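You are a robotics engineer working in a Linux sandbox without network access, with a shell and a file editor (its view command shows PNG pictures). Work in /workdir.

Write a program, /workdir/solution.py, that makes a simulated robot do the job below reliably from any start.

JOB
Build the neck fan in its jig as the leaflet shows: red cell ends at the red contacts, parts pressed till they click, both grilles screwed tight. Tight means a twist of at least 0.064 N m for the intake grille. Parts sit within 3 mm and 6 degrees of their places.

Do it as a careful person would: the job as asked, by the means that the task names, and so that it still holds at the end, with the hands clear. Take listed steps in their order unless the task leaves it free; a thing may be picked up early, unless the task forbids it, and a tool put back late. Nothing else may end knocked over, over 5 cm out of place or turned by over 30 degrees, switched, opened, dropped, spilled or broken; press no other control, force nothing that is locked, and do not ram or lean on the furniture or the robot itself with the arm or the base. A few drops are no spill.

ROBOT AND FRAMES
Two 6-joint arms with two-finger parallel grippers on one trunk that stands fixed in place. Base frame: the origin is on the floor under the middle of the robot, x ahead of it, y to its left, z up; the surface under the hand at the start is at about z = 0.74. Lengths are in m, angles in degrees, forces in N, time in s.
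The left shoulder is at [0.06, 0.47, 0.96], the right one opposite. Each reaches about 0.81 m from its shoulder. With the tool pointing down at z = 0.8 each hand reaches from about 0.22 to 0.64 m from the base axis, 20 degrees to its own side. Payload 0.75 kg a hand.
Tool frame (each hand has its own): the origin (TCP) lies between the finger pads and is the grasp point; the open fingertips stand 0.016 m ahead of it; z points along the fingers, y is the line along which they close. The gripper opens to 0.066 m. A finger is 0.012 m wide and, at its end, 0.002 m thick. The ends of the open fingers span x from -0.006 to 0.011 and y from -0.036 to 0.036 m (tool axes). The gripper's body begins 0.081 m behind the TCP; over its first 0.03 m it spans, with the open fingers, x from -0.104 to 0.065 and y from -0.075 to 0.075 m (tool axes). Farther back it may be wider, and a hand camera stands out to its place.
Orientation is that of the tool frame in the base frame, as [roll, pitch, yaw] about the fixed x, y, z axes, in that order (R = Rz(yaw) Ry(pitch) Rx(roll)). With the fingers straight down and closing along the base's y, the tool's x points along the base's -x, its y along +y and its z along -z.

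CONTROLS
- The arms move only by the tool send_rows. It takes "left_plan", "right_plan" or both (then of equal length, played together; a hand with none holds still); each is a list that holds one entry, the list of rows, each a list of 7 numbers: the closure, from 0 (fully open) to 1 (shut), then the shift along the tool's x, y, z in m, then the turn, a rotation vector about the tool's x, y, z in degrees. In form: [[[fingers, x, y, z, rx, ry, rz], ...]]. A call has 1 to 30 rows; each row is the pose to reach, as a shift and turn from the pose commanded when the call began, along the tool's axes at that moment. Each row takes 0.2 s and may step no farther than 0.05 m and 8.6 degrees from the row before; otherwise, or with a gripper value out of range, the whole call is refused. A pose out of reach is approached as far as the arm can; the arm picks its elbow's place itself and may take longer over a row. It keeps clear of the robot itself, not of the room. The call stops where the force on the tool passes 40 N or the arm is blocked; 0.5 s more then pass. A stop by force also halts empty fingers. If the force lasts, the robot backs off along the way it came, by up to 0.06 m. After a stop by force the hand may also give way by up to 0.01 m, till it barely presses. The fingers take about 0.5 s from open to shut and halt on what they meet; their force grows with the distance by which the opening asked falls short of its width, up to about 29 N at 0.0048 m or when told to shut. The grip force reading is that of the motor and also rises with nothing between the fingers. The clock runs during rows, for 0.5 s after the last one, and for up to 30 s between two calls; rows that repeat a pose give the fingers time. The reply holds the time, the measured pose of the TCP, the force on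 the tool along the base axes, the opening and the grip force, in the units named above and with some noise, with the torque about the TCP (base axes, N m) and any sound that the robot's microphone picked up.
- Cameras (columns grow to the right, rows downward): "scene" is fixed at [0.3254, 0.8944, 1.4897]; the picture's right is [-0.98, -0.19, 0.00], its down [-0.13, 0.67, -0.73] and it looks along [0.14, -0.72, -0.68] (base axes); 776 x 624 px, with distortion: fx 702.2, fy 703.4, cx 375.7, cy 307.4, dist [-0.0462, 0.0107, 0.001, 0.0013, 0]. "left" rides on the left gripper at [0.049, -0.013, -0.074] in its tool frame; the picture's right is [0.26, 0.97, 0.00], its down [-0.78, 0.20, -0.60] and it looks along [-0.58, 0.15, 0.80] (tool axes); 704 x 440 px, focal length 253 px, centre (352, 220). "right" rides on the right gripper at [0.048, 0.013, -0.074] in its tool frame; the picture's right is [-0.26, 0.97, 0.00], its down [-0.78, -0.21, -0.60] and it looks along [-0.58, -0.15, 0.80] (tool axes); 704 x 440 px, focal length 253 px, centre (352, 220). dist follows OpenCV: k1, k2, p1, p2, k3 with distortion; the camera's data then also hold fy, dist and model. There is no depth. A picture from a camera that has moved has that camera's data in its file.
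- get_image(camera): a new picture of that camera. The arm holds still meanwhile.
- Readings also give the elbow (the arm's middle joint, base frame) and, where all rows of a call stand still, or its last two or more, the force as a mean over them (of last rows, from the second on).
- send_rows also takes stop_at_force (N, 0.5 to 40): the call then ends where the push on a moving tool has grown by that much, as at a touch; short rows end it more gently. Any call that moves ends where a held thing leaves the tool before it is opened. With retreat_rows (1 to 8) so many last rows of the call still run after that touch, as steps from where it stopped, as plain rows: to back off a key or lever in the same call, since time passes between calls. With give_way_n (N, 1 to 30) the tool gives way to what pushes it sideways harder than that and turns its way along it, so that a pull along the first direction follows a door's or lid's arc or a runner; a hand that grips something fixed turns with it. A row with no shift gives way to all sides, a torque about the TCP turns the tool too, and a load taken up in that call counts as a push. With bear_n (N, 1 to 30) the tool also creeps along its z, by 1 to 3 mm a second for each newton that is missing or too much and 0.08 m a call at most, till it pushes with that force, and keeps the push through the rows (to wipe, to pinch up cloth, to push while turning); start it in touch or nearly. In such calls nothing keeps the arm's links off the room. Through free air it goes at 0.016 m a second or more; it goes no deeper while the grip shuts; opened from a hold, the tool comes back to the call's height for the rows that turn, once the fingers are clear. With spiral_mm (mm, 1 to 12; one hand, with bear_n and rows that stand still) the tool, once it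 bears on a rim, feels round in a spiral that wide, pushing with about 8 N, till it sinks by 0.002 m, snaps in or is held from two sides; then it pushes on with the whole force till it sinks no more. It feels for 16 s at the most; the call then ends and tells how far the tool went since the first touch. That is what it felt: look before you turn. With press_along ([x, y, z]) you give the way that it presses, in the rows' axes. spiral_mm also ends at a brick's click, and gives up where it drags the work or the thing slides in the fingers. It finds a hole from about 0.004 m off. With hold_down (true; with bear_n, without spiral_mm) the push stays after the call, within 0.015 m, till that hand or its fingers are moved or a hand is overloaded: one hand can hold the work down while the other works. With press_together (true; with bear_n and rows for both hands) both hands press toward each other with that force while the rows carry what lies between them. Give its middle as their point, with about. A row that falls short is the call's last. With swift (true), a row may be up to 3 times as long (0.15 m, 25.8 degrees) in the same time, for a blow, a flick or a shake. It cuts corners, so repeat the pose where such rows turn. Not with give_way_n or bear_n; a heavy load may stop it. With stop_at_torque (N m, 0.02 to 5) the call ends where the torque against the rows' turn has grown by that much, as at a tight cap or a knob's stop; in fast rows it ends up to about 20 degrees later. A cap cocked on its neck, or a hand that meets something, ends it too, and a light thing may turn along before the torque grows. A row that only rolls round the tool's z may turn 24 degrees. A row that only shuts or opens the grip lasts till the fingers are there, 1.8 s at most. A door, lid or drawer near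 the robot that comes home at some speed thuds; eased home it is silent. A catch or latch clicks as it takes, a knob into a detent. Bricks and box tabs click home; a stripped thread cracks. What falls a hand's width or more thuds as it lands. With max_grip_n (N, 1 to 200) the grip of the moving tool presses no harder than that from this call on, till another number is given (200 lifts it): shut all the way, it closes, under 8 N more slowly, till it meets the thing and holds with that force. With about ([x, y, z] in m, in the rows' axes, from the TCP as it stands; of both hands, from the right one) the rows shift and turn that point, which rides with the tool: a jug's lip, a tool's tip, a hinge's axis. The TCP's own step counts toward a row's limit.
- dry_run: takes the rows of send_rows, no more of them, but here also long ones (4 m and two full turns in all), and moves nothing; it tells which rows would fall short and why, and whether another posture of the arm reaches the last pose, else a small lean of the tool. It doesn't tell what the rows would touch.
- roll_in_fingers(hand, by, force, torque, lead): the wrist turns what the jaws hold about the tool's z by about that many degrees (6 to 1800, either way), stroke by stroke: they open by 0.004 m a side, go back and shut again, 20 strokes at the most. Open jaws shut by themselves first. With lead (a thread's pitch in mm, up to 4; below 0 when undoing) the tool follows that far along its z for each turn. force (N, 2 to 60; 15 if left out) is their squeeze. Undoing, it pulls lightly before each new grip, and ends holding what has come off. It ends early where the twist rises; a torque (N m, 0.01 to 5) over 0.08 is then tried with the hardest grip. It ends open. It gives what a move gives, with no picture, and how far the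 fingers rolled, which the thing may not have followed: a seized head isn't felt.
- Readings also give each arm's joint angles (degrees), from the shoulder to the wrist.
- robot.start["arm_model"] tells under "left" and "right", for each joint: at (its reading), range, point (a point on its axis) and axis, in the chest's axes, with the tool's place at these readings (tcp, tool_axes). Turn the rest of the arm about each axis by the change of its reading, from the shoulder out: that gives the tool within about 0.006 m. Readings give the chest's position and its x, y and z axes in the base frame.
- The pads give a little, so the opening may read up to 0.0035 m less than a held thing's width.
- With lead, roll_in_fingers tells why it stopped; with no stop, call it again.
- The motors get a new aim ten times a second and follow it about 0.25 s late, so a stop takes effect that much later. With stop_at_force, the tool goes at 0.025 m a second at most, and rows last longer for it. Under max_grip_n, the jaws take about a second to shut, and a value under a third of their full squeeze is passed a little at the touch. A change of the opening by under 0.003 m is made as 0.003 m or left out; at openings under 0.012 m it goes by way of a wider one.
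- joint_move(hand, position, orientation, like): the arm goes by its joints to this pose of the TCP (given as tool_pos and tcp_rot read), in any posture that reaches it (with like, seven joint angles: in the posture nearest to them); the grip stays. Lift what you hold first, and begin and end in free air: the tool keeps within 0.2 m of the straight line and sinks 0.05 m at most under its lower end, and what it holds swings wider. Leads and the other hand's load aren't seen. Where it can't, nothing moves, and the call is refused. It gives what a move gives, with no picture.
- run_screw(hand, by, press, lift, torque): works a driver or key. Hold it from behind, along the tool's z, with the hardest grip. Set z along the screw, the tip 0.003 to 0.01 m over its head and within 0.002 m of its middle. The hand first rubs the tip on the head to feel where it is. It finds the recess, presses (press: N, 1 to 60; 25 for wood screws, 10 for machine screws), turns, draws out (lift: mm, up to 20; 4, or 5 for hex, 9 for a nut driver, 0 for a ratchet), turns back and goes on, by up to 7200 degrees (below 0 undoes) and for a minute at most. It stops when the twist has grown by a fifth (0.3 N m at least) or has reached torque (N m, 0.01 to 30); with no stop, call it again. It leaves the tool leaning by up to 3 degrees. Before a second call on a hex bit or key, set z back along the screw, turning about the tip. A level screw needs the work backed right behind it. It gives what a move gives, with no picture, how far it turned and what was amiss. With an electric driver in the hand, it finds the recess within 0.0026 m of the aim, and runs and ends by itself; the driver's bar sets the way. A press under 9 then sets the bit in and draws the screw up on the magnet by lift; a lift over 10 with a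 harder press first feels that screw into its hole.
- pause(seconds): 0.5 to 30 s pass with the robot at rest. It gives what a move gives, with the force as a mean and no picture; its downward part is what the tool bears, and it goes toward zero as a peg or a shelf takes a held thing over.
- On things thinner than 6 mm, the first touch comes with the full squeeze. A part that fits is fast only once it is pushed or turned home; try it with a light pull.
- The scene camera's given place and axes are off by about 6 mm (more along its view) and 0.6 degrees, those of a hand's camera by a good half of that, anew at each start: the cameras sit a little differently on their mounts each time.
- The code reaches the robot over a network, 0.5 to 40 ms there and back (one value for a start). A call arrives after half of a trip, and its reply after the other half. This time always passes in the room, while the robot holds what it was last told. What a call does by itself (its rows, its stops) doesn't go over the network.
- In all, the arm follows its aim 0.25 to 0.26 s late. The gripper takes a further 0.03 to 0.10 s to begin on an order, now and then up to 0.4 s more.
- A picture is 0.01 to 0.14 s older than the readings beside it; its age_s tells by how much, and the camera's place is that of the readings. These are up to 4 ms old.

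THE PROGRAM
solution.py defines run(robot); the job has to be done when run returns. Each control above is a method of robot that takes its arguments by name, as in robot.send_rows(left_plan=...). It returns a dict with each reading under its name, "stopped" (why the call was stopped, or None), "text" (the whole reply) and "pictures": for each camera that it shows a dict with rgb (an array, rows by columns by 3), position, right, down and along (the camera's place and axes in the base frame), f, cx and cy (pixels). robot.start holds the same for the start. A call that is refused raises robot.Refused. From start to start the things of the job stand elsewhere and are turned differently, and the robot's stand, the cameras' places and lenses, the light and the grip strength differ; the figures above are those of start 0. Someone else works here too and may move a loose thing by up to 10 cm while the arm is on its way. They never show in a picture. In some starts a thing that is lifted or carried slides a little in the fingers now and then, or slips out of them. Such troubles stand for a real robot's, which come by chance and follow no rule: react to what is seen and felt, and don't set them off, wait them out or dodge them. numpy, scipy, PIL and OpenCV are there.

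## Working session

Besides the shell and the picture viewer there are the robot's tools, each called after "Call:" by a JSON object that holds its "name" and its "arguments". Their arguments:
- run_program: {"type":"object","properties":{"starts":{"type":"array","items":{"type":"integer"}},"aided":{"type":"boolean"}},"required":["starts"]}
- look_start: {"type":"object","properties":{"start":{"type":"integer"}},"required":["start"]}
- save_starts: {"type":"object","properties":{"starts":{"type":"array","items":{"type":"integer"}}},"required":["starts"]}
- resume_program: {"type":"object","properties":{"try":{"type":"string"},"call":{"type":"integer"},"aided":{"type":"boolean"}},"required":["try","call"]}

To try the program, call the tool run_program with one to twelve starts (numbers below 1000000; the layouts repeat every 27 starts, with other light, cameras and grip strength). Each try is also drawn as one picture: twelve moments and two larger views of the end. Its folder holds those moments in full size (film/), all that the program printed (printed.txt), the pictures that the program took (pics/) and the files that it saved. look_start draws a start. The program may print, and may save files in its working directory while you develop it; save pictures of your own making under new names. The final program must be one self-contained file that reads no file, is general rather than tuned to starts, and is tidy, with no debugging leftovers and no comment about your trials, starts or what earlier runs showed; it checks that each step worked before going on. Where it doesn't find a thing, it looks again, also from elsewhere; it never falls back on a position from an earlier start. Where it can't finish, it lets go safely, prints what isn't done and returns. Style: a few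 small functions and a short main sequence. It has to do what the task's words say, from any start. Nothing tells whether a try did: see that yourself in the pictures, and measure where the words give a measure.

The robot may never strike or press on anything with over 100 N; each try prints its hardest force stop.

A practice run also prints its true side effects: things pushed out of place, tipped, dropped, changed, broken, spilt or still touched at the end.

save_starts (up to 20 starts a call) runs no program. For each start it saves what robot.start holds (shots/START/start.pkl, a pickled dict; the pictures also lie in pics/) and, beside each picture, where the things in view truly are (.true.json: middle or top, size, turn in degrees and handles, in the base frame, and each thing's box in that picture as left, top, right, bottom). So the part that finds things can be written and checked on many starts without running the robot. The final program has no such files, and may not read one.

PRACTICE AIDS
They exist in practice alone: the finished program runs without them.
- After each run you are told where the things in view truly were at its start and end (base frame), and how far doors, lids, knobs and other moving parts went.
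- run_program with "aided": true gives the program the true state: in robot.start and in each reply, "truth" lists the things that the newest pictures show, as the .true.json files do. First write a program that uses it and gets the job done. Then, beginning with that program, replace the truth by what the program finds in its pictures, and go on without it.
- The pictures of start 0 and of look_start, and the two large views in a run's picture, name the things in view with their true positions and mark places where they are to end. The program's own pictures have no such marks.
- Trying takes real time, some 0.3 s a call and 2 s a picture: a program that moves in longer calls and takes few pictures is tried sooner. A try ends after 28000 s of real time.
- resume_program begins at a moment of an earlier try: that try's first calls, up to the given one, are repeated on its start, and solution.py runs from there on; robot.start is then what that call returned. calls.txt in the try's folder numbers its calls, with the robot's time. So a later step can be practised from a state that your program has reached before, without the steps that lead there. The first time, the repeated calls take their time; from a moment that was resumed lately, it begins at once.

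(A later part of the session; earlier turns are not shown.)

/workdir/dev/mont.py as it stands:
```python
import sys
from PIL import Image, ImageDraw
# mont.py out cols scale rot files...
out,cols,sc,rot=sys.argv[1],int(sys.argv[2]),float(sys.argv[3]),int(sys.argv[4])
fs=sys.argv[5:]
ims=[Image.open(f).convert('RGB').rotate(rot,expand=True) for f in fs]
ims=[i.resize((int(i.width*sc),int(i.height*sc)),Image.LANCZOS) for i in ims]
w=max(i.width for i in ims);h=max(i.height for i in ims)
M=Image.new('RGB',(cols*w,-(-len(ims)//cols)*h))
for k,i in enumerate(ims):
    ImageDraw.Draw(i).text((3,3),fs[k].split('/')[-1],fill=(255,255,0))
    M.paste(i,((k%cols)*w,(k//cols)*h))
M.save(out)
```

Call:
{"name": "run_program", "arguments": {"starts": [219,224,227,228,230,233,237,238,239,242,243,252], "aided": false}}

```text
start 219: the program ran to its end; ended at 2358 s after 1724 calls; force stops 2, the hardest at 40 N; side effects: none; picture: runs/064_start219/film.png
truly, at the start (base frame, m): blower motor middle [0.435, -0.263, 0.745], turned 158.0 degrees; white impeller middle [0.391, -0.175, 0.749], turned -76.0 degrees; purple cell middle [0.374, 0.242, 0.754], turned -89.0 degrees; charge board middle [0.33, -0.105, 0.748], turned -72.0 degrees; socket cover middle [0.571, 0.208, 0.749], turned -93.0 degrees; intake grille middle [0.52, -0.198, 0.745], turned -75.0 degrees; blower motor middle [0.347, -0.231, 0.745], turned -94.0 degrees; white impeller middle [0.458, -0.325, 0.749], turned 17.0 degrees; purple cell middle [0.375, 0.198, 0.754], turned -89.0 degrees; switch board middle [0.372, 0.075, 0.746], turned 128.0 degrees; button cover middle [0.591, 0.342, 0.749], turned -107.0 degrees; intake grille middle [0.555, -0.338, 0.745], turned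 -82.0 degrees; orange button middle [0.359, 0.117, 0.745], turned -9.0 degrees; neck pad middle [0.655, -0.255, 0.747], turned -100.0 degrees; cell cradle middle [0.375, 0.221, 0.744], turned -89.0 degrees; neck fan shell middle [0.553, 0.02, 0.765], turned -90.0 degrees
truly, at the end (base frame, m): white impeller middle [0.47, -0.046, 0.762], turned 33.0 degrees; button cover middle [0.525, -0.046, 0.767], turned -89.0 degrees; intake grille middle [0.47, -0.046, 0.781], turned -35.0 degrees; neck pad middle [0.638, 0.021, 0.769], turned -90.0 degrees
The neck fan is built.

start 224: the program ran to its end; ended at 2054 s after 1452 calls; force stops 0; side effects: none; picture: runs/064_start224/film.png
truly, at the start (base frame, m): blower motor middle [0.227, -0.14, 0.745], turned 140.0 degrees; white impeller middle [0.331, -0.133, 0.749], turned 38.0 degrees; purple cell middle [0.221, 0.35, 0.754], turned -87.0 degrees; charge board middle [0.228, -0.033, 0.748], turned 35.0 degrees; socket cover middle [0.478, 0.298, 0.749], turned -96.0 degrees; intake grille middle [0.385, -0.059, 0.745], turned -79.0 degrees; blower motor middle [0.574, -0.148, 0.745], turned 134.0 degrees; white impeller middle [0.218, 0.118, 0.749], turned -92.0 degrees; purple cell middle [0.223, 0.306, 0.754], turned -87.0 degrees; switch board middle [0.258, 0.438, 0.746], turned 35.0 degrees; button cover middle [0.494, 0.389, 0.749], turned -88.0 degrees; intake grille middle [0.446, -0.241, 0.745], turned 81.0 degrees; orange button middle [0.228, -0.205, 0.745], turned -178.0 degrees; neck pad middle [0.483, -0.115, 0.747], turned -90.0 degrees; neck fan shell middle [0.404, 0.12, 0.765], turned -90.0 degrees; cell cradle middle [0.222, 0.33, 0.744], turned -87.0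 degrees
truly, at the end (base frame, m): white impeller middle [0.32, 0.054, 0.762], turned 38.0 degrees; socket cover middle [0.374, 0.186, 0.767], turned -90.0 degrees; intake grille middle [0.319, 0.186, 0.781], turned 130.0 degrees; white impeller middle [0.319, 0.186, 0.762], turned -136.0 degrees; button cover middle [0.374, 0.054, 0.767], turned -90.0 degrees; intake grille middle [0.32, 0.054, 0.781], turned 126.0 degrees; orange button middle [0.439, 0.055, 0.782], turned 62.0 degrees; neck pad middle [0.488, 0.121, 0.769], turned -90.0 degrees; cell cradle middle [0.222, 0.329, 0.744], turned -87.0 degrees; neck fan shell middle [0.403, 0.12, 0.765], turned -90.0 degrees
switch board: the fingers did not get it
The neck fan is built.

start 227: the program ran to its end; ended at 2555 s after 1852 calls; force stops 0; side effects: none; picture: runs/064_start227/film.png
truly, at the start (base frame, m): blower motor middle [0.451, -0.348, 0.745], turned 171.0 degrees; white impeller middle [0.528, -0.122, 0.749], turned -9.0 degrees; purple cell middle [0.419, 0.236, 0.754], turned -107.0 degrees; charge board middle [0.411, -0.147, 0.748], turned 67.0 degrees; socket cover middle [0.635, 0.26, 0.749], turned -95.0 degrees; intake grille middle [0.629, -0.131, 0.745], turned -177.0 degrees; blower motor middle [0.472, -0.29, 0.745], turned 114.0 degrees; white impeller middle [0.435, -0.091, 0.749], turned 12.0 degrees; purple cell middle [0.406, 0.194, 0.754], turned -107.0 degrees; switch board middle [0.558, -0.192, 0.746], turned -79.0 degrees; button cover middle [0.562, 0.421, 0.749], turned -49.0 degrees; intake grille middle [0.646, -0.244, 0.745], turned -1.0 degrees; orange button middle [0.462, -0.232, 0.745], turned -42.0 degrees; neck pad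 middle [0.747, -0.239, 0.747], turned 93.0 degrees; cell cradle middle [0.413, 0.216, 0.744], turned -107.0 degrees; neck fan shell middle [0.603, 0.07, 0.765], turned -90.0 degrees
truly, at the end (base frame, m): socket cover middle [0.575, 0.135, 0.767], turned -90.0 degrees; intake grille middle [0.521, 0.135, 0.781], turned -179.0 degrees; button cover middle [0.575, 0.003, 0.767], turned -90.0 degrees; intake grille middle [0.521, 0.003, 0.781], turned 15.0 degrees; orange button middle [0.64, 0.003, 0.782], turned 19.0 degrees; neck pad middle [0.689, 0.069, 0.769], turned -90.0 degrees
impeller: it is not where it was
The neck fan is built.

start 228: the program ran to its end; ended at 2310 s after 1643 calls; force stops 2, the hardest at 40 N; side effects: none; picture: runs/064_start228/film.png
truly, at the start (base frame, m): blower motor middle [0.285, -0.092, 0.745], turned -180.0 degrees; white impeller middle [0.34, -0.178, 0.749], turned -87.0 degrees; purple cell middle [0.345, 0.237, 0.754], turned -88.0 degrees; charge board middle [0.299, 0.121, 0.748], turned 150.0 degrees; socket cover middle [0.532, 0.251, 0.749], turned -98.0 degrees; intake grille middle [0.525, -0.213, 0.745], turned 179.0 degrees; blower motor middle [0.41, -0.257, 0.745], turned 130.0 degrees; white impeller middle [0.37, -0.358, 0.749], turned 105.0 degrees; purple cell middle [0.347, 0.193, 0.754], turned -88.0 degrees; switch board middle [0.451, -0.166, 0.746], turned 43.0 degrees; button cover middle [0.467, 0.342, 0.749], turned -90.0 degrees; intake grille middle [0.576, -0.374, 0.745], turned -81.0 degrees; orange button middle [0.305, -0.256, 0.745], turned 27.0 degrees; neck pad middle [0.633, -0.212, 0.747], turned 78.0 degrees; neck fan shell middle [0.503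, 0.02, 0.765], turned -90.0 degrees; cell cradle middle [0.346, 0.217, 0.744], turned -88.0 degrees
truly, at the end (base frame, m): charge board middle [0.539, 0.086, 0.764], turned 90.0 degrees; socket cover middle [0.474, 0.086, 0.767], turned -90.0 degrees; intake grille middle [0.42, 0.086, 0.781], turned -120.0 degrees; white impeller middle [0.42, -0.046, 0.762], turned 135.0 degrees; switch board middle [0.539, -0.046, 0.769], turned -89.0 degrees; button cover middle [0.474, -0.046, 0.767], turned -90.0 degrees; intake grille middle [0.42, -0.046, 0.781], turned -53.0 degrees; neck pad middle [0.588, 0.02, 0.769], turned -90.0 degrees; cell cradle middle [0.346, 0.217, 0.744], turned -87.0 degrees
motor: it is not where it was
switch board: the fingers did not get it
The neck fan is built.

start 230: the program ran to its end; ended at 2533 s after 1766 calls; force stops 1, the hardest at 40 N; side effects: neck shell was pushed out of place; picture: runs/064_start230/film.png
truly, at the start (base frame, m): blower motor middle [0.337, 0.059, 0.745], turned 5.0 degrees; white impeller middle [0.529, -0.287, 0.749], turned 101.0 degrees; purple cell middle [0.357, 0.27, 0.754], turned -87.0 degrees; charge board middle [0.512, 0.354, 0.748], turned -53.0 degrees; socket cover middle [0.615, 0.271, 0.749], turned -75.0 degrees; intake grille middle [0.638, -0.122, 0.745], turned -62.0 degrees; blower motor middle [0.383, -0.007, 0.745], turned -89.0 degrees; white impeller middle [0.415, -0.308, 0.749], turned -156.0 degrees; purple cell middle [0.36, 0.226, 0.754], turned -87.0 degrees; switch board middle [0.38, 0.169, 0.746], turned 115.0 degrees; button cover middle [0.703, 0.426, 0.749], turned -43.0 degrees; intake grille middle [0.491, -0.145,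 0.745], turned 100.0 degrees; orange button middle [0.387, -0.086, 0.745], turned 25.0 degrees; neck pad middle [0.644, -0.248, 0.747], turned 59.0 degrees; cell cradle middle [0.358, 0.249, 0.744], turned -87.0 degrees; neck fan shell middle [0.553, 0.07, 0.765], turned -90.0 degrees
truly, at the end (base frame, m): white impeller middle [0.668, 0.476, 0.773], turned 102.0 degrees; purple cell middle [0.369, -0.02, 0.749], turned 29.0 degrees; charge board middle [0.512, 0.354, 0.748], turned -53.0 degrees; socket cover middle [0.615, 0.271, 0.749], turned -75.0 degrees; intake grille middle [0.638, -0.122, 0.745], turned -62.0 degrees; white impeller middle [0.668, 0.344, 0.773], turned -82.0 degrees; purple cell middle [0.36, 0.226, 0.754], turned -87.0 degrees; switch board middle [0.38, 0.169, 0.746], turned 115.0 degrees; button cover middle [0.713, 0.418, 0.749], turned -48.0 degrees; intake grille middle [0.491, -0.145, 0.745], turned 100.0 degrees; orange button middle [0.387, -0.086, 0.745], turned 25.0 degrees; neck pad middle [0.644, -0.248, 0.747], turned 59.0 degrees; cell cradle middle [0.358, 0.249, 0.744], turned -87.0 degrees
motor: it is not where it was
cell: it does not click
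cell: it is not where it was
cell: it does not go in
cell: it slipped out of the fingers
cell: it missed its place
cell: it does not click
cell: it is not where it was
cell: it does not click
cell: it missed its place
cell: it missed its place
cell: it missed its place
cell: it missed its place
cell: the spot for it is taken
Stopped: the cell could not be fitted.
left hand: there is no spot to put it down
left hand: there is no spot to put it down
Not done: cell, cell, switch board, charge board, socket cover, button cover, grille, grille, pad, button

start 233: the program ran to its end; ended at 2083 s after 1456 calls; force stops 2, the hardest at 44 N; side effects: none; picture: runs/064_start233/film.png
truly, at the start (base frame, m): blower motor middle [0.286, 0.008, 0.745], turned -166.0 degrees; white impeller middle [0.245, -0.309, 0.749], turned 83.0 degrees; purple cell middle [0.261, 0.287, 0.754], turned -76.0 degrees; charge board middle [0.43, -0.161, 0.748], turned 7.0 degrees; socket cover middle [0.529, 0.257, 0.749], turned -98.0 degrees; intake grille middle [0.527, -0.128, 0.745], turned -44.0 degrees; blower motor middle [0.356, -0.204, 0.745], turned 118.0 degrees; white impeller middle [0.277, -0.185, 0.749], turned 121.0 degrees; purple cell middle [0.272, 0.244, 0.754], turned -76.0 degrees; switch board middle [0.38, -0.141, 0.746], turned 106.0 degrees; button cover middle [0.475, 0.413, 0.749], turned 144.0 degrees; intake grille middle [0.453, -0.259, 0.745], turned 82.0 degrees; orange button middle [0.637, -0.117, 0.745], turned -14.0 degrees; neck pad middle [0.675, -0.189, 0.747], turned 170.0 degrees; neck fan shell middle [0.454, 0.07, 0.765], turned -90.0 degrees; cell cradle middle [0.266, 0.267, 0.744], turned -76.0 degrees
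truly, at the end (base frame, m): white impeller middle [0.369, 0.004, 0.762], turned -128.0 degrees; socket cover middle [0.424, 0.135, 0.767], turned -90.0 degrees; intake grille middle [0.37, 0.136, 0.781], turned -75.0 degrees; white impeller middle [0.37, 0.136, 0.762], turned 151.0 degrees; switch board middle [0.488, 0.003, 0.769], turned 90.0 degrees; button cover middle [0.424, 0.003, 0.767], turned -90.0 degrees; intake grille middle [0.369, 0.004, 0.781], turned 67.0 degrees; orange button middle [0.488, 0.003, 0.782], turned -30.0 degrees; neck pad middle [0.538, 0.069, 0.769], turned -90.0 degrees; cell cradle middle [0.266, 0.266, 0.744], turned -76.0 degrees; neck fan shell middle [0.453, 0.069, 0.765], turned -90.0 degrees
The neck fan is built.

start 237: the program ran to its end; ended at 2294 s after 1718 calls; force stops 0; side effects: none; picture: runs/064_start237/film.png
truly, at the start (base frame, m): blower motor middle [0.477, -0.227, 0.745], turned -79.0 degrees; white impeller middle [0.365, -0.241, 0.749], turned 179.0 degrees; purple cell middle [0.39, 0.298, 0.754], turned -89.0 degrees; charge board middle [0.338, 0.076, 0.748], turned -130.0 degrees; socket cover middle [0.548, 0.266, 0.749], turned -85.0 degrees; intake grille middle [0.518, -0.138, 0.745], turned -57.0 degrees; blower motor middle [0.354, 0.021, 0.745], turned 123.0 degrees; white impeller middle [0.41, -0.141, 0.749], turned -115.0 degrees; purple cell middle [0.391, 0.254, 0.754], turned -89.0 degrees; switch board middle [0.316, 0.161, 0.746], turned -75.0 degrees; button cover middle [0.557, 0.447, 0.749], turned -24.0 degrees; intake grille middle [0.567, -0.242, 0.745], turned -150.0 degrees; orange button middle [0.372, -0.028, 0.745], turned -106.0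 degrees; neck pad middle [0.648, -0.182, 0.747], turned 91.0 degrees; cell cradle middle [0.391, 0.277, 0.744], turned -89.0 degrees; neck fan shell middle [0.554, 0.07, 0.765], turned -90.0 degrees
truly, at the end (base frame, m): white impeller middle [0.471, 0.004, 0.762], turned 44.0 degrees; charge board middle [0.59, 0.136, 0.764], turned 90.0 degrees; socket cover middle [0.525, 0.136, 0.767], turned -90.0 degrees; intake grille middle [0.471, 0.136, 0.781], turned -40.0 degrees; white impeller middle [0.471, 0.136, 0.762], turned 125.0 degrees; switch board middle [0.59, 0.004, 0.769], turned -89.0 degrees; button cover middle [0.525, 0.004, 0.767], turned -90.0 degrees; intake grille middle [0.471, 0.004, 0.781], turned -120.0 degrees; orange button middle [0.59, 0.004, 0.782], turned -152.0 degrees; neck pad middle [0.639, 0.07, 0.769], turned -90.0 degrees; cell cradle middle [0.39, 0.277, 0.744], turned -89.0 degrees
switch board: the hand would meet the trunk
The neck fan is built.

start 238: the program ran to its end; ended at 32 s after 29 calls; force stops 0; side effects: none; picture: runs/064_start238/film.png
truly, at the start (base frame, m): blower motor middle [0.433, 0.111, 0.745], turned 93.0 degrees; white impeller middle [0.516, -0.15, 0.749], turned -147.0 degrees; purple cell middle [0.432, 0.337, 0.754], turned -62.0 degrees; charge board middle [0.384, -0.017, 0.748], turned 8.0 degrees; socket cover middle [0.62, 0.31, 0.749], turned -90.0 degrees; intake grille middle [0.598, -0.1, 0.745], turned 172.0 degrees; blower motor middle [0.464, -0.046, 0.745], turned -80.0 degrees; white impeller middle [0.6, -0.032, 0.749], turned 86.0 degrees; purple cell middle [0.453, 0.298, 0.754], turned -62.0 degrees; switch board middle [0.426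, -0.108, 0.746], turned 12.0 degrees; button cover middle [0.689, 0.447, 0.749], turned -152.0 degrees; intake grille middle [0.601, -0.303, 0.745], turned -173.0 degrees; orange button middle [0.399, 0.07, 0.745], turned 152.0 degrees; neck pad middle [0.69, -0.118, 0.747], turned -85.0 degrees; cell cradle middle [0.442, 0.319, 0.744], turned -62.0 degrees; neck fan shell middle [0.604, 0.12, 0.765], turned -90.0 degrees
truly, at the end (base frame, m): white impeller middle [0.516, -0.15, 0.749], turned -147.0 degrees; purple cell middle [0.432, 0.337, 0.754], turned -62.0 degrees; charge board middle [0.384, -0.017, 0.748], turned 8.0 degrees; socket cover middle [0.62, 0.31, 0.749], turned -90.0 degrees; intake grille middle [0.598, -0.1, 0.745], turned 172.0 degrees; blower motor middle [0.464, -0.046, 0.745], turned -80.0 degrees; white impeller middle [0.6, -0.032, 0.749], turned 86.0 degrees; purple cell middle [0.453, 0.298, 0.754], turned -62.0 degrees; switch board middle [0.426, -0.108, 0.746], turned 12.0 degrees; button cover middle [0.689, 0.447, 0.749], turned -152.0 degrees; intake grille middle [0.601, -0.303, 0.745], turned -173.0 degrees; orange button middle [0.399, 0.07, 0.745], turned 152.0 degrees; neck pad middle [0.69, -0.118, 0.747], turned -85.0 degrees; cell cradle middle [0.442, 0.319, 0.744], turned -62.0 degrees
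Stopped: the jig was not found.
Not done: motor, motor, impeller, impeller, cell, cell, switch board, charge board, socket cover, button cover, grille, grille, pad, button

start 239: the program ran to its end; ended at 2113 s after 1480 calls; force stops 1, the hardest at 40 N; side effects: none; picture: runs/064_start239/film.png
truly, at the start (base frame, m): blower motor middle [0.322, 0.142, 0.745], turned 70.0 degrees; white impeller middle [0.36, -0.058, 0.749], turned 9.0 degrees; purple cell middle [0.36, 0.411, 0.754], turned -83.0 degrees; charge board middle [0.294, 0.303, 0.748], turned 28.0 degrees; socket cover middle [0.55, 0.393, 0.749], turned -68.0 degrees; intake grille middle [0.455, -0.023, 0.745], turned 37.0 degrees; blower motor middle [0.289, 0.239, 0.745], turned -159.0 degrees; white impeller middle [0.409, -0.155, 0.749], turned -36.0 degrees; purple cell middle [0.365, 0.367, 0.754], turned -83.0 degrees; switch board middle [0.547, 0.019, 0.746], turned -70.0 degrees; button cover middle [0.566, 0.574, 0.749], turned 119.0 degrees; intake grille middle [0.573, -0.037, 0.745], turned 3.0 degrees; orange button middle [0.302, -0.045, 0.745], turned 78.0 degrees; neck pad middle [0.679, -0.111, 0.747], turned 75.0 degrees; cell cradle middle [0.362, 0.39, 0.744], turned -83.0 degrees; neck fan shell middle [0.504, 0.17, 0.765], turned -90.0 degrees
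truly, at the end (base frame, m): charge board middle [0.538, 0.237, 0.764], turned 90.0 degrees; socket cover middle [0.474, 0.236, 0.767], turned -90.0 degrees; intake grille middle [0.419, 0.236, 0.781], turned -99.0 degrees; white impeller middle [0.419, 0.104, 0.762], turned -21.0 degrees; button cover middle [0.474, 0.104, 0.767], turned -90.0 degrees; intake grille middle [0.419, 0.104, 0.781], turned 17.0 degrees; orange button middle [0.538, 0.105, 0.781], turned 107.0 degrees; neck pad middle [0.588, 0.171, 0.769], turned -90.0 degrees; cell cradle middle [0.362, 0.39, 0.744], turned -83.0 degrees; neck fan shell middle [0.503, 0.17, 0.765], turned -90.0 degrees
pad: the hand would meet the trunk
The neck fan is built.

start 242: the program ran to its end; ended at 2691 s after 1858 calls; force stops 1, the hardest at 40 N; side effects: none; picture: runs/064_start242/film.png
truly, at the start (base frame, m): blower motor middle [0.333, 0.076, 0.745], turned -85.0 degrees; white impeller middle [0.446, -0.11, 0.749], turned 104.0 degrees; purple cell middle [0.304, 0.302, 0.754], turned -82.0 degrees; charge board middle [0.33, 0.118, 0.748], turned 66.0 degrees; socket cover middle [0.334, 0.447, 0.749], turned -179.0 degrees; intake grille middle [0.458, -0.201, 0.745], turned 89.0 degrees; blower motor middle [0.376, -0.104, 0.745], turned -7.0 degrees; white impeller middle [0.373, -0.283, 0.749], turned -121.0 degrees; purple cell middle [0.31, 0.259, 0.754], turned -82.0 degrees; switch board middle [0.357, 0.0, 0.746], turned 124.0 degrees; button cover middle [0.559, 0.388, 0.749], turned -20.0 degrees; intake grille middle [0.477, -0.269, 0.745], turned 100.0 degrees; orange button middle [0.343, -0.198, 0.745], turned -3.0 degrees; neck pad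 middle [0.613, -0.16, 0.747], turned -104.0 degrees; neck fan shell middle [0.504, 0.07, 0.765], turned -90.0 degrees; cell cradle middle [0.307, 0.282, 0.744], turned -82.0 degrees
truly, at the end (base frame, m): white impeller middle [0.421, 0.136, 0.762], turned 178.0 degrees; socket cover middle [0.475, 0.136, 0.767], turned -90.0 degrees; intake grille middle [0.421, 0.136, 0.781], turned 135.0 degrees; white impeller middle [0.421, 0.004, 0.762], turned -14.0 degrees; button cover middle [0.475, 0.004, 0.767], turned -90.0 degrees; intake grille middle [0.421, 0.004, 0.781], turned 143.0 degrees; orange button middle [0.54, 0.004, 0.782], turned -119.0 degrees; neck pad middle [0.589, 0.07, 0.769], turned -91.0 degrees; cell cradle middle [0.307, 0.282, 0.744], turned -82.0 degrees; neck fan shell middle [0.504, 0.07, 0.765], turned -90.0 degrees
button: it is not where it was
button: the fingers did not get it
button: the fingers did not get it
button: the fingers did not get it
button: the fingers did not get it
The neck fan is built.

start 243: the program ran to its end; ended at 2683 s after 1855 calls; force stops 0; side effects: none; picture: runs/064_start243/film.png
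truly, at the start (base frame, m): blower motor middle [0.441, -0.098, 0.745], turned -173.0 degrees; white impeller middle [0.315, 0.046, 0.749], turned -104.0 degrees; purple cell middle [0.327, 0.411, 0.754], turned -107.0 degrees; charge board middle [0.444, -0.025, 0.748], turned -7.0 degrees; socket cover middle [0.564, 0.391, 0.749], turned -77.0 degrees; intake grille middle [0.558, -0.009, 0.745], turned -96.0 degrees; blower motor middle [0.385, -0.108, 0.745], turned -4.0 degrees; white impeller middle [0.281, -0.102, 0.749], turned -135.0 degrees; purple cell middle [0.314, 0.369, 0.754], turned -107.0 degrees; switch board middle [0.361, 0.133, 0.749], turned 45.0 degrees; button cover middle [0.584, 0.501, 0.749], turned 90.0 degrees; intake grille middle [0.575, -0.114, 0.745], turned -137.0 degrees; orange button middle [0.351, -0.057, 0.745], turned 125.0 degrees; neck pad middle [0.665, -0.091, 0.747], turned 89.0 degrees; neck fan shell middle [0.504, 0.17, 0.765], turned -90.0 degrees; cell cradle middle [0.321, 0.391, 0.744], turned -107.0 degrees
truly, at the end (base frame, m): white impeller middle [0.419, 0.236, 0.762], turned -60.0 degrees; charge board middle [0.538, 0.236, 0.764], turned -90.0 degrees; socket cover middle [0.474, 0.236, 0.767], turned -90.0 degrees; intake grille middle [0.419, 0.236, 0.781], turned -130.0 degrees; white impeller middle [0.419, 0.104, 0.762], turned 58.0 degrees; button cover middle [0.474, 0.104, 0.767], turned -90.0 degrees; intake grille middle [0.419, 0.104, 0.781], turned -107.0 degrees; orange button middle [0.538, 0.104, 0.782], turned 170.0 degrees; neck pad middle [0.588, 0.17, 0.769], turned -90.0 degrees; cell cradle middle [0.321, 0.389, 0.744], turned -107.0 degrees; neck fan shell middle [0.503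, 0.17, 0.765], turned -90.0 degrees
cell: it missed its place
switch board: it is not where it was
switch board: it is not where it was
switch board: the fingers did not get it
pad: the hand would meet the trunk
The neck fan is built.

start 252: the program ran to its end; ended at 2242 s after 1628 calls; force stops 1, the hardest at 40 N; side effects: none; picture: runs/064_start252/film.png
truly, at the start (base frame, m): blower motor middle [0.37, 0.011, 0.745], turned -179.0 degrees; white impeller middle [0.482, -0.32, 0.749], turned 85.0 degrees; purple cell middle [0.435, 0.363, 0.754], turned -120.0 degrees; charge board middle [0.416, 0.265, 0.748], turned -115.0 degrees; socket cover middle [0.604, 0.26, 0.749], turned -94.0 degrees; intake grille middle [0.55, -0.132, 0.745], turned 172.0 degrees; blower motor middle [0.354, -0.2, 0.745], turned -49.0 degrees; white impeller middle [0.451, -0.126, 0.749], turned 27.0 degrees; purple cell middle [0.413, 0.325, 0.754], turned -120.0 degrees; switch board middle [0.367, -0.102, 0.746], turned -90.0 degrees; button cover middle [0.64, 0.368, 0.749], turned 93.0 degrees; intake grille middle [0.464, -0.216, 0.745], turned -70.0 degrees; orange button middle [0.589, -0.188, 0.745], turned -53.0 degrees; neck pad middle [0.657, -0.21, 0.747], turned 83.0 degrees; cell cradle middle [0.424, 0.345, 0.744], turned -120.0 degrees; neck fan shell middle [0.553, 0.07, 0.765], turned -90.0 degrees
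truly, at the end (base frame, m): white impeller middle [0.471, 0.004, 0.762], turned 72.0 degrees; charge board middle [0.59, 0.136, 0.764], turned 90.0 degrees; socket cover middle [0.525, 0.136, 0.767], turned -90.0 degrees; intake grille middle [0.471, 0.136, 0.781], turned -142.0 degrees; switch board middle [0.59, 0.004, 0.769], turned 89.0 degrees; button cover middle [0.526, 0.004, 0.767], turned -90.0 degrees; intake grille middle [0.471, 0.004, 0.781], turned -27.0 degrees; orange button middle [0.59, 0.004, 0.782], turned -85.0 degrees; neck pad middle [0.64, 0.07, 0.769], turned -90.0 degrees; cell cradle middle [0.423, 0.343, 0.744], turned -120.0 degrees
The neck fan is built.
```

```bash
cd /workdir; cat runs/064_start238/calls.txt | awk '{printf "%s:%s ", $1, $4}'; echo; ls runs/064_start238/pics | grep png | tr '\n' ' '; python dev/mont.py v/a.png 3 0.7 0 $(ls runs/064_start238/pics/*.png | grep -v "000_[lr]"); echo; ls runs/064_start230/film;  ls runs/064_start230/pics | grep png | head -80 | tr '\n' ' '
```

```text
1:joint_move 2:joint_move 3:get_image 4:joint_move 5:get_image 6:joint_move 7:get_image 8:joint_move 9:joint_move 10:get_image 11:joint_move 12:get_image 13:joint_move 14:joint_move 15:get_image 16:get_image 17:joint_move 18:joint_move 19:joint_move 20:get_image 21:joint_move 22:joint_move 23:get_image 24:joint_move 25:joint_move 26:get_image 27:joint_move 28:joint_move 29:joint_move 
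000_left.png 000_right.png 000_scene.png 003_left.png 005_left.png 008_left.png 011_left.png 014_left.png 017_left.png 018_right.png 023_right.png 027_right.png 031_right.png 
00_0s.png
01_46s.png
02_138s.png
03_223s.png
04_347s.png
05_535s.png
06_843s.png
07_1063s.png
08_1312s.png
09_1623s.png
10_2103s.png
11_2533s.png
000_left.png 000_right.png 000_scene.png 003_left.png 005_left.png 008_left.png 011_left.png 014_left.png 017_left.png 018_right.png 023_right.png 026_right.png 029_right.png 033_right.png 038_right.png 041_right.png 044_right.png 046_right.png 048_right.png 050_right.png 052_right.png 056_left.png 058_left.png 060_left.png 062_left.png 065_left.png 067_left.png 071_left.png 079_left.png 093_left.png 099_left.png 1007_left.png 1019_left.png 1064_left.png 1105_left.png 1110_left.png 1113_left.png 1115_left.png 1117_left.png 1119_left.png 1121_left.png 1123_left.png 1126_left.png 1129_left.png 112_left.png 1134_right.png 1136_right.png 1140_left.png 1143_left.png 1145_left.png 1148_left.png 1150_left.png 1152_left.png 1154_left.png 1157_left.png 1160_left.png 1162_left.png 1165_left.png 1170_left.png 1175_right.png 1177_right.png 1182_left.png 1191_left.png 1204_left.png 1233_left.png 1240_left.png 1254_left.png 1265_left.png 1304_left.png 1316_left.png 1360_left.png 1405_left.png 1411_left.png 1422_left.png 1431_left.png 1467_left.png 1476_left.png 147_left.png 1501_left.png 1508_left.png 
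```

View /workdir/v/a.png

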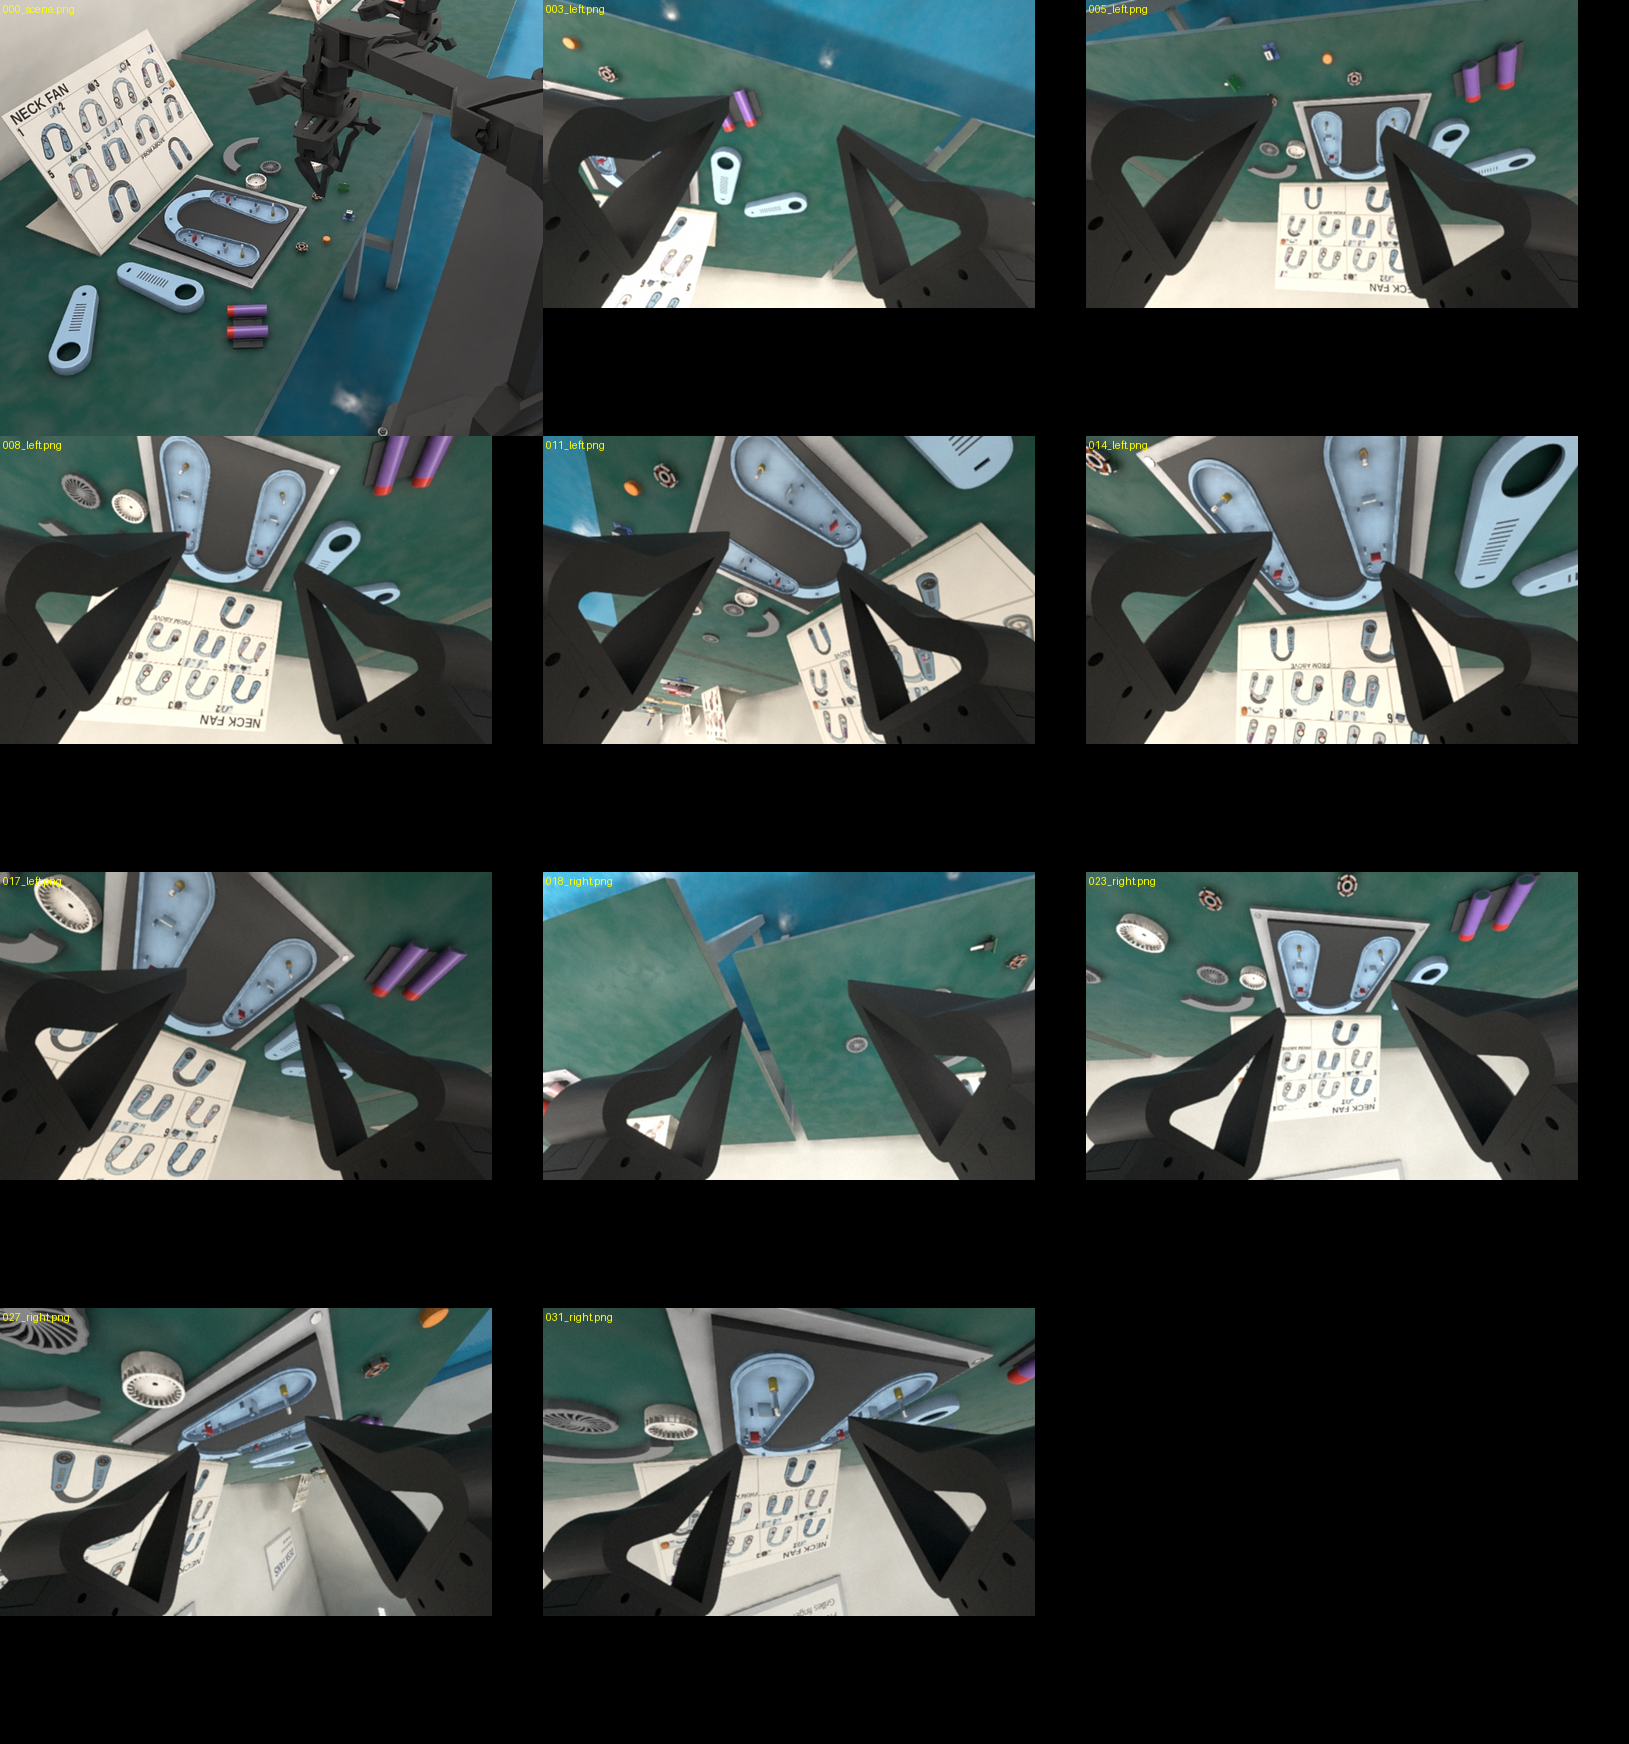

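View /workdir/runs/064_start230/film.png

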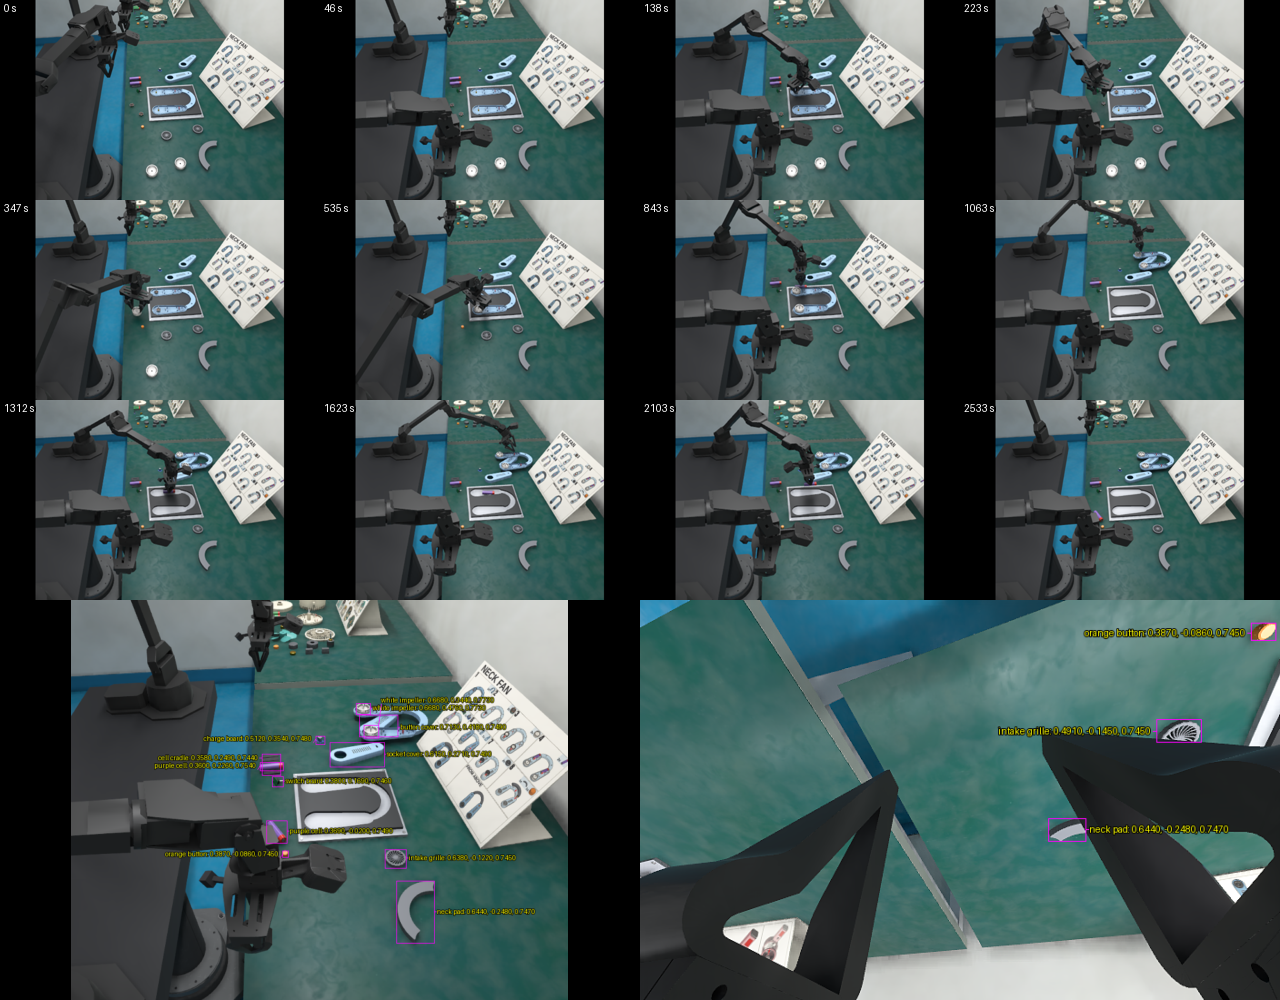

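```bash
cd /workdir; ls runs/064_start230/pics | grep png | sort -n | tr '\n' ' ' | cut -c1-1500; echo; grep get_image runs/064_start230/calls.txt | awk '$2>560 && $2<1100 {printf "%s@%s ", $1, $2}'
```

```text
000_left.png 000_right.png 000_scene.png 003_left.png 005_left.png 008_left.png 011_left.png 014_left.png 017_left.png 018_right.png 023_right.png 026_right.png 029_right.png 033_right.png 038_right.png 041_right.png 044_right.png 046_right.png 048_right.png 050_right.png 052_right.png 056_left.png 058_left.png 060_left.png 062_left.png 065_left.png 067_left.png 071_left.png 079_left.png 093_left.png 099_left.png 112_left.png 147_left.png 153_right.png 163_right.png 180_right.png 186_left.png 190_left.png 195_left.png 204_left.png 217_left.png 223_left.png 231_left.png 268_left.png 274_right.png 281_right.png 293_right.png 324_left.png 333_left.png 349_left.png 360_left.png 395_left.png 399_right.png 407_right.png 423_right.png 430_right.png 474_right.png 479_left.png 488_left.png 500_left.png 510_left.png 532_left.png 534_left.png 558_left.png 571_left.png 617_left.png 653_left.png 658_left.png 660_left.png 664_left.png 668_left.png 680_left.png 694_left.png 702_left.png 719_left.png 729_left.png 746_left.png 755_left.png 781_left.png 808_left.png 810_left.png 814_left.png 818_left.png 829_left.png 846_left.png 857_left.png 896_left.png 904_left.png 932_left.png 940_left.png 959_left.png 969_left.png 1007_left.png 1019_left.png 1064_left.png 1105_left.png 1110_left.png 1113_left.png 1115_left.png 1117_left.png 1119_left.png 1121_left.png 1123_left.png 1126_left.png 1129_left.png 1134_right.png 1136_right.png 1140_left.png 1143_left.png 1145_left.png 1148_left.png 1150_left.p

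445@564.6 457@583.7 466@594.1 487@652.0 489@658.8 512@687.4 525@704.4 569@754.1 604@804.5 609@810.3 611@817.5 615@821.5 619@834.7 630@845.9 644@870.4 652@880.1 668@917.1 678@933.6 694@970.8 703@985.2 728@1038.4 754@1072.8 756@1079.7 760@1084.2 
```

```bash
cd /workdir; P=runs/064_start230/pics; python dev/mont.py v/a.png 3 0.75 0 $(for n in 479 488 500 510 532 534 558 571 617 653 658 660 664 668 680 694 702 719 729 746 755; do echo $P/${n}_left.png; done); sed -n 466,490p runs/064_start230/calls.txt | awk '{printf "%s:%s ", $1, $2}'
```

```text
466:594.1 467:595.3 468:596.2 469:597.2 470:598.1 471:599.0 472:599.9 473:600.9 474:601.8 475:602.7 476:603.6 477:604.5 478:605.5 479:622.8 480:639.5 481:640.6 482:641.9 483:643.0 484:644.4 485:646.3 486:652.0 487:652.0 488:658.8 489:658.8 490:665.6 
```

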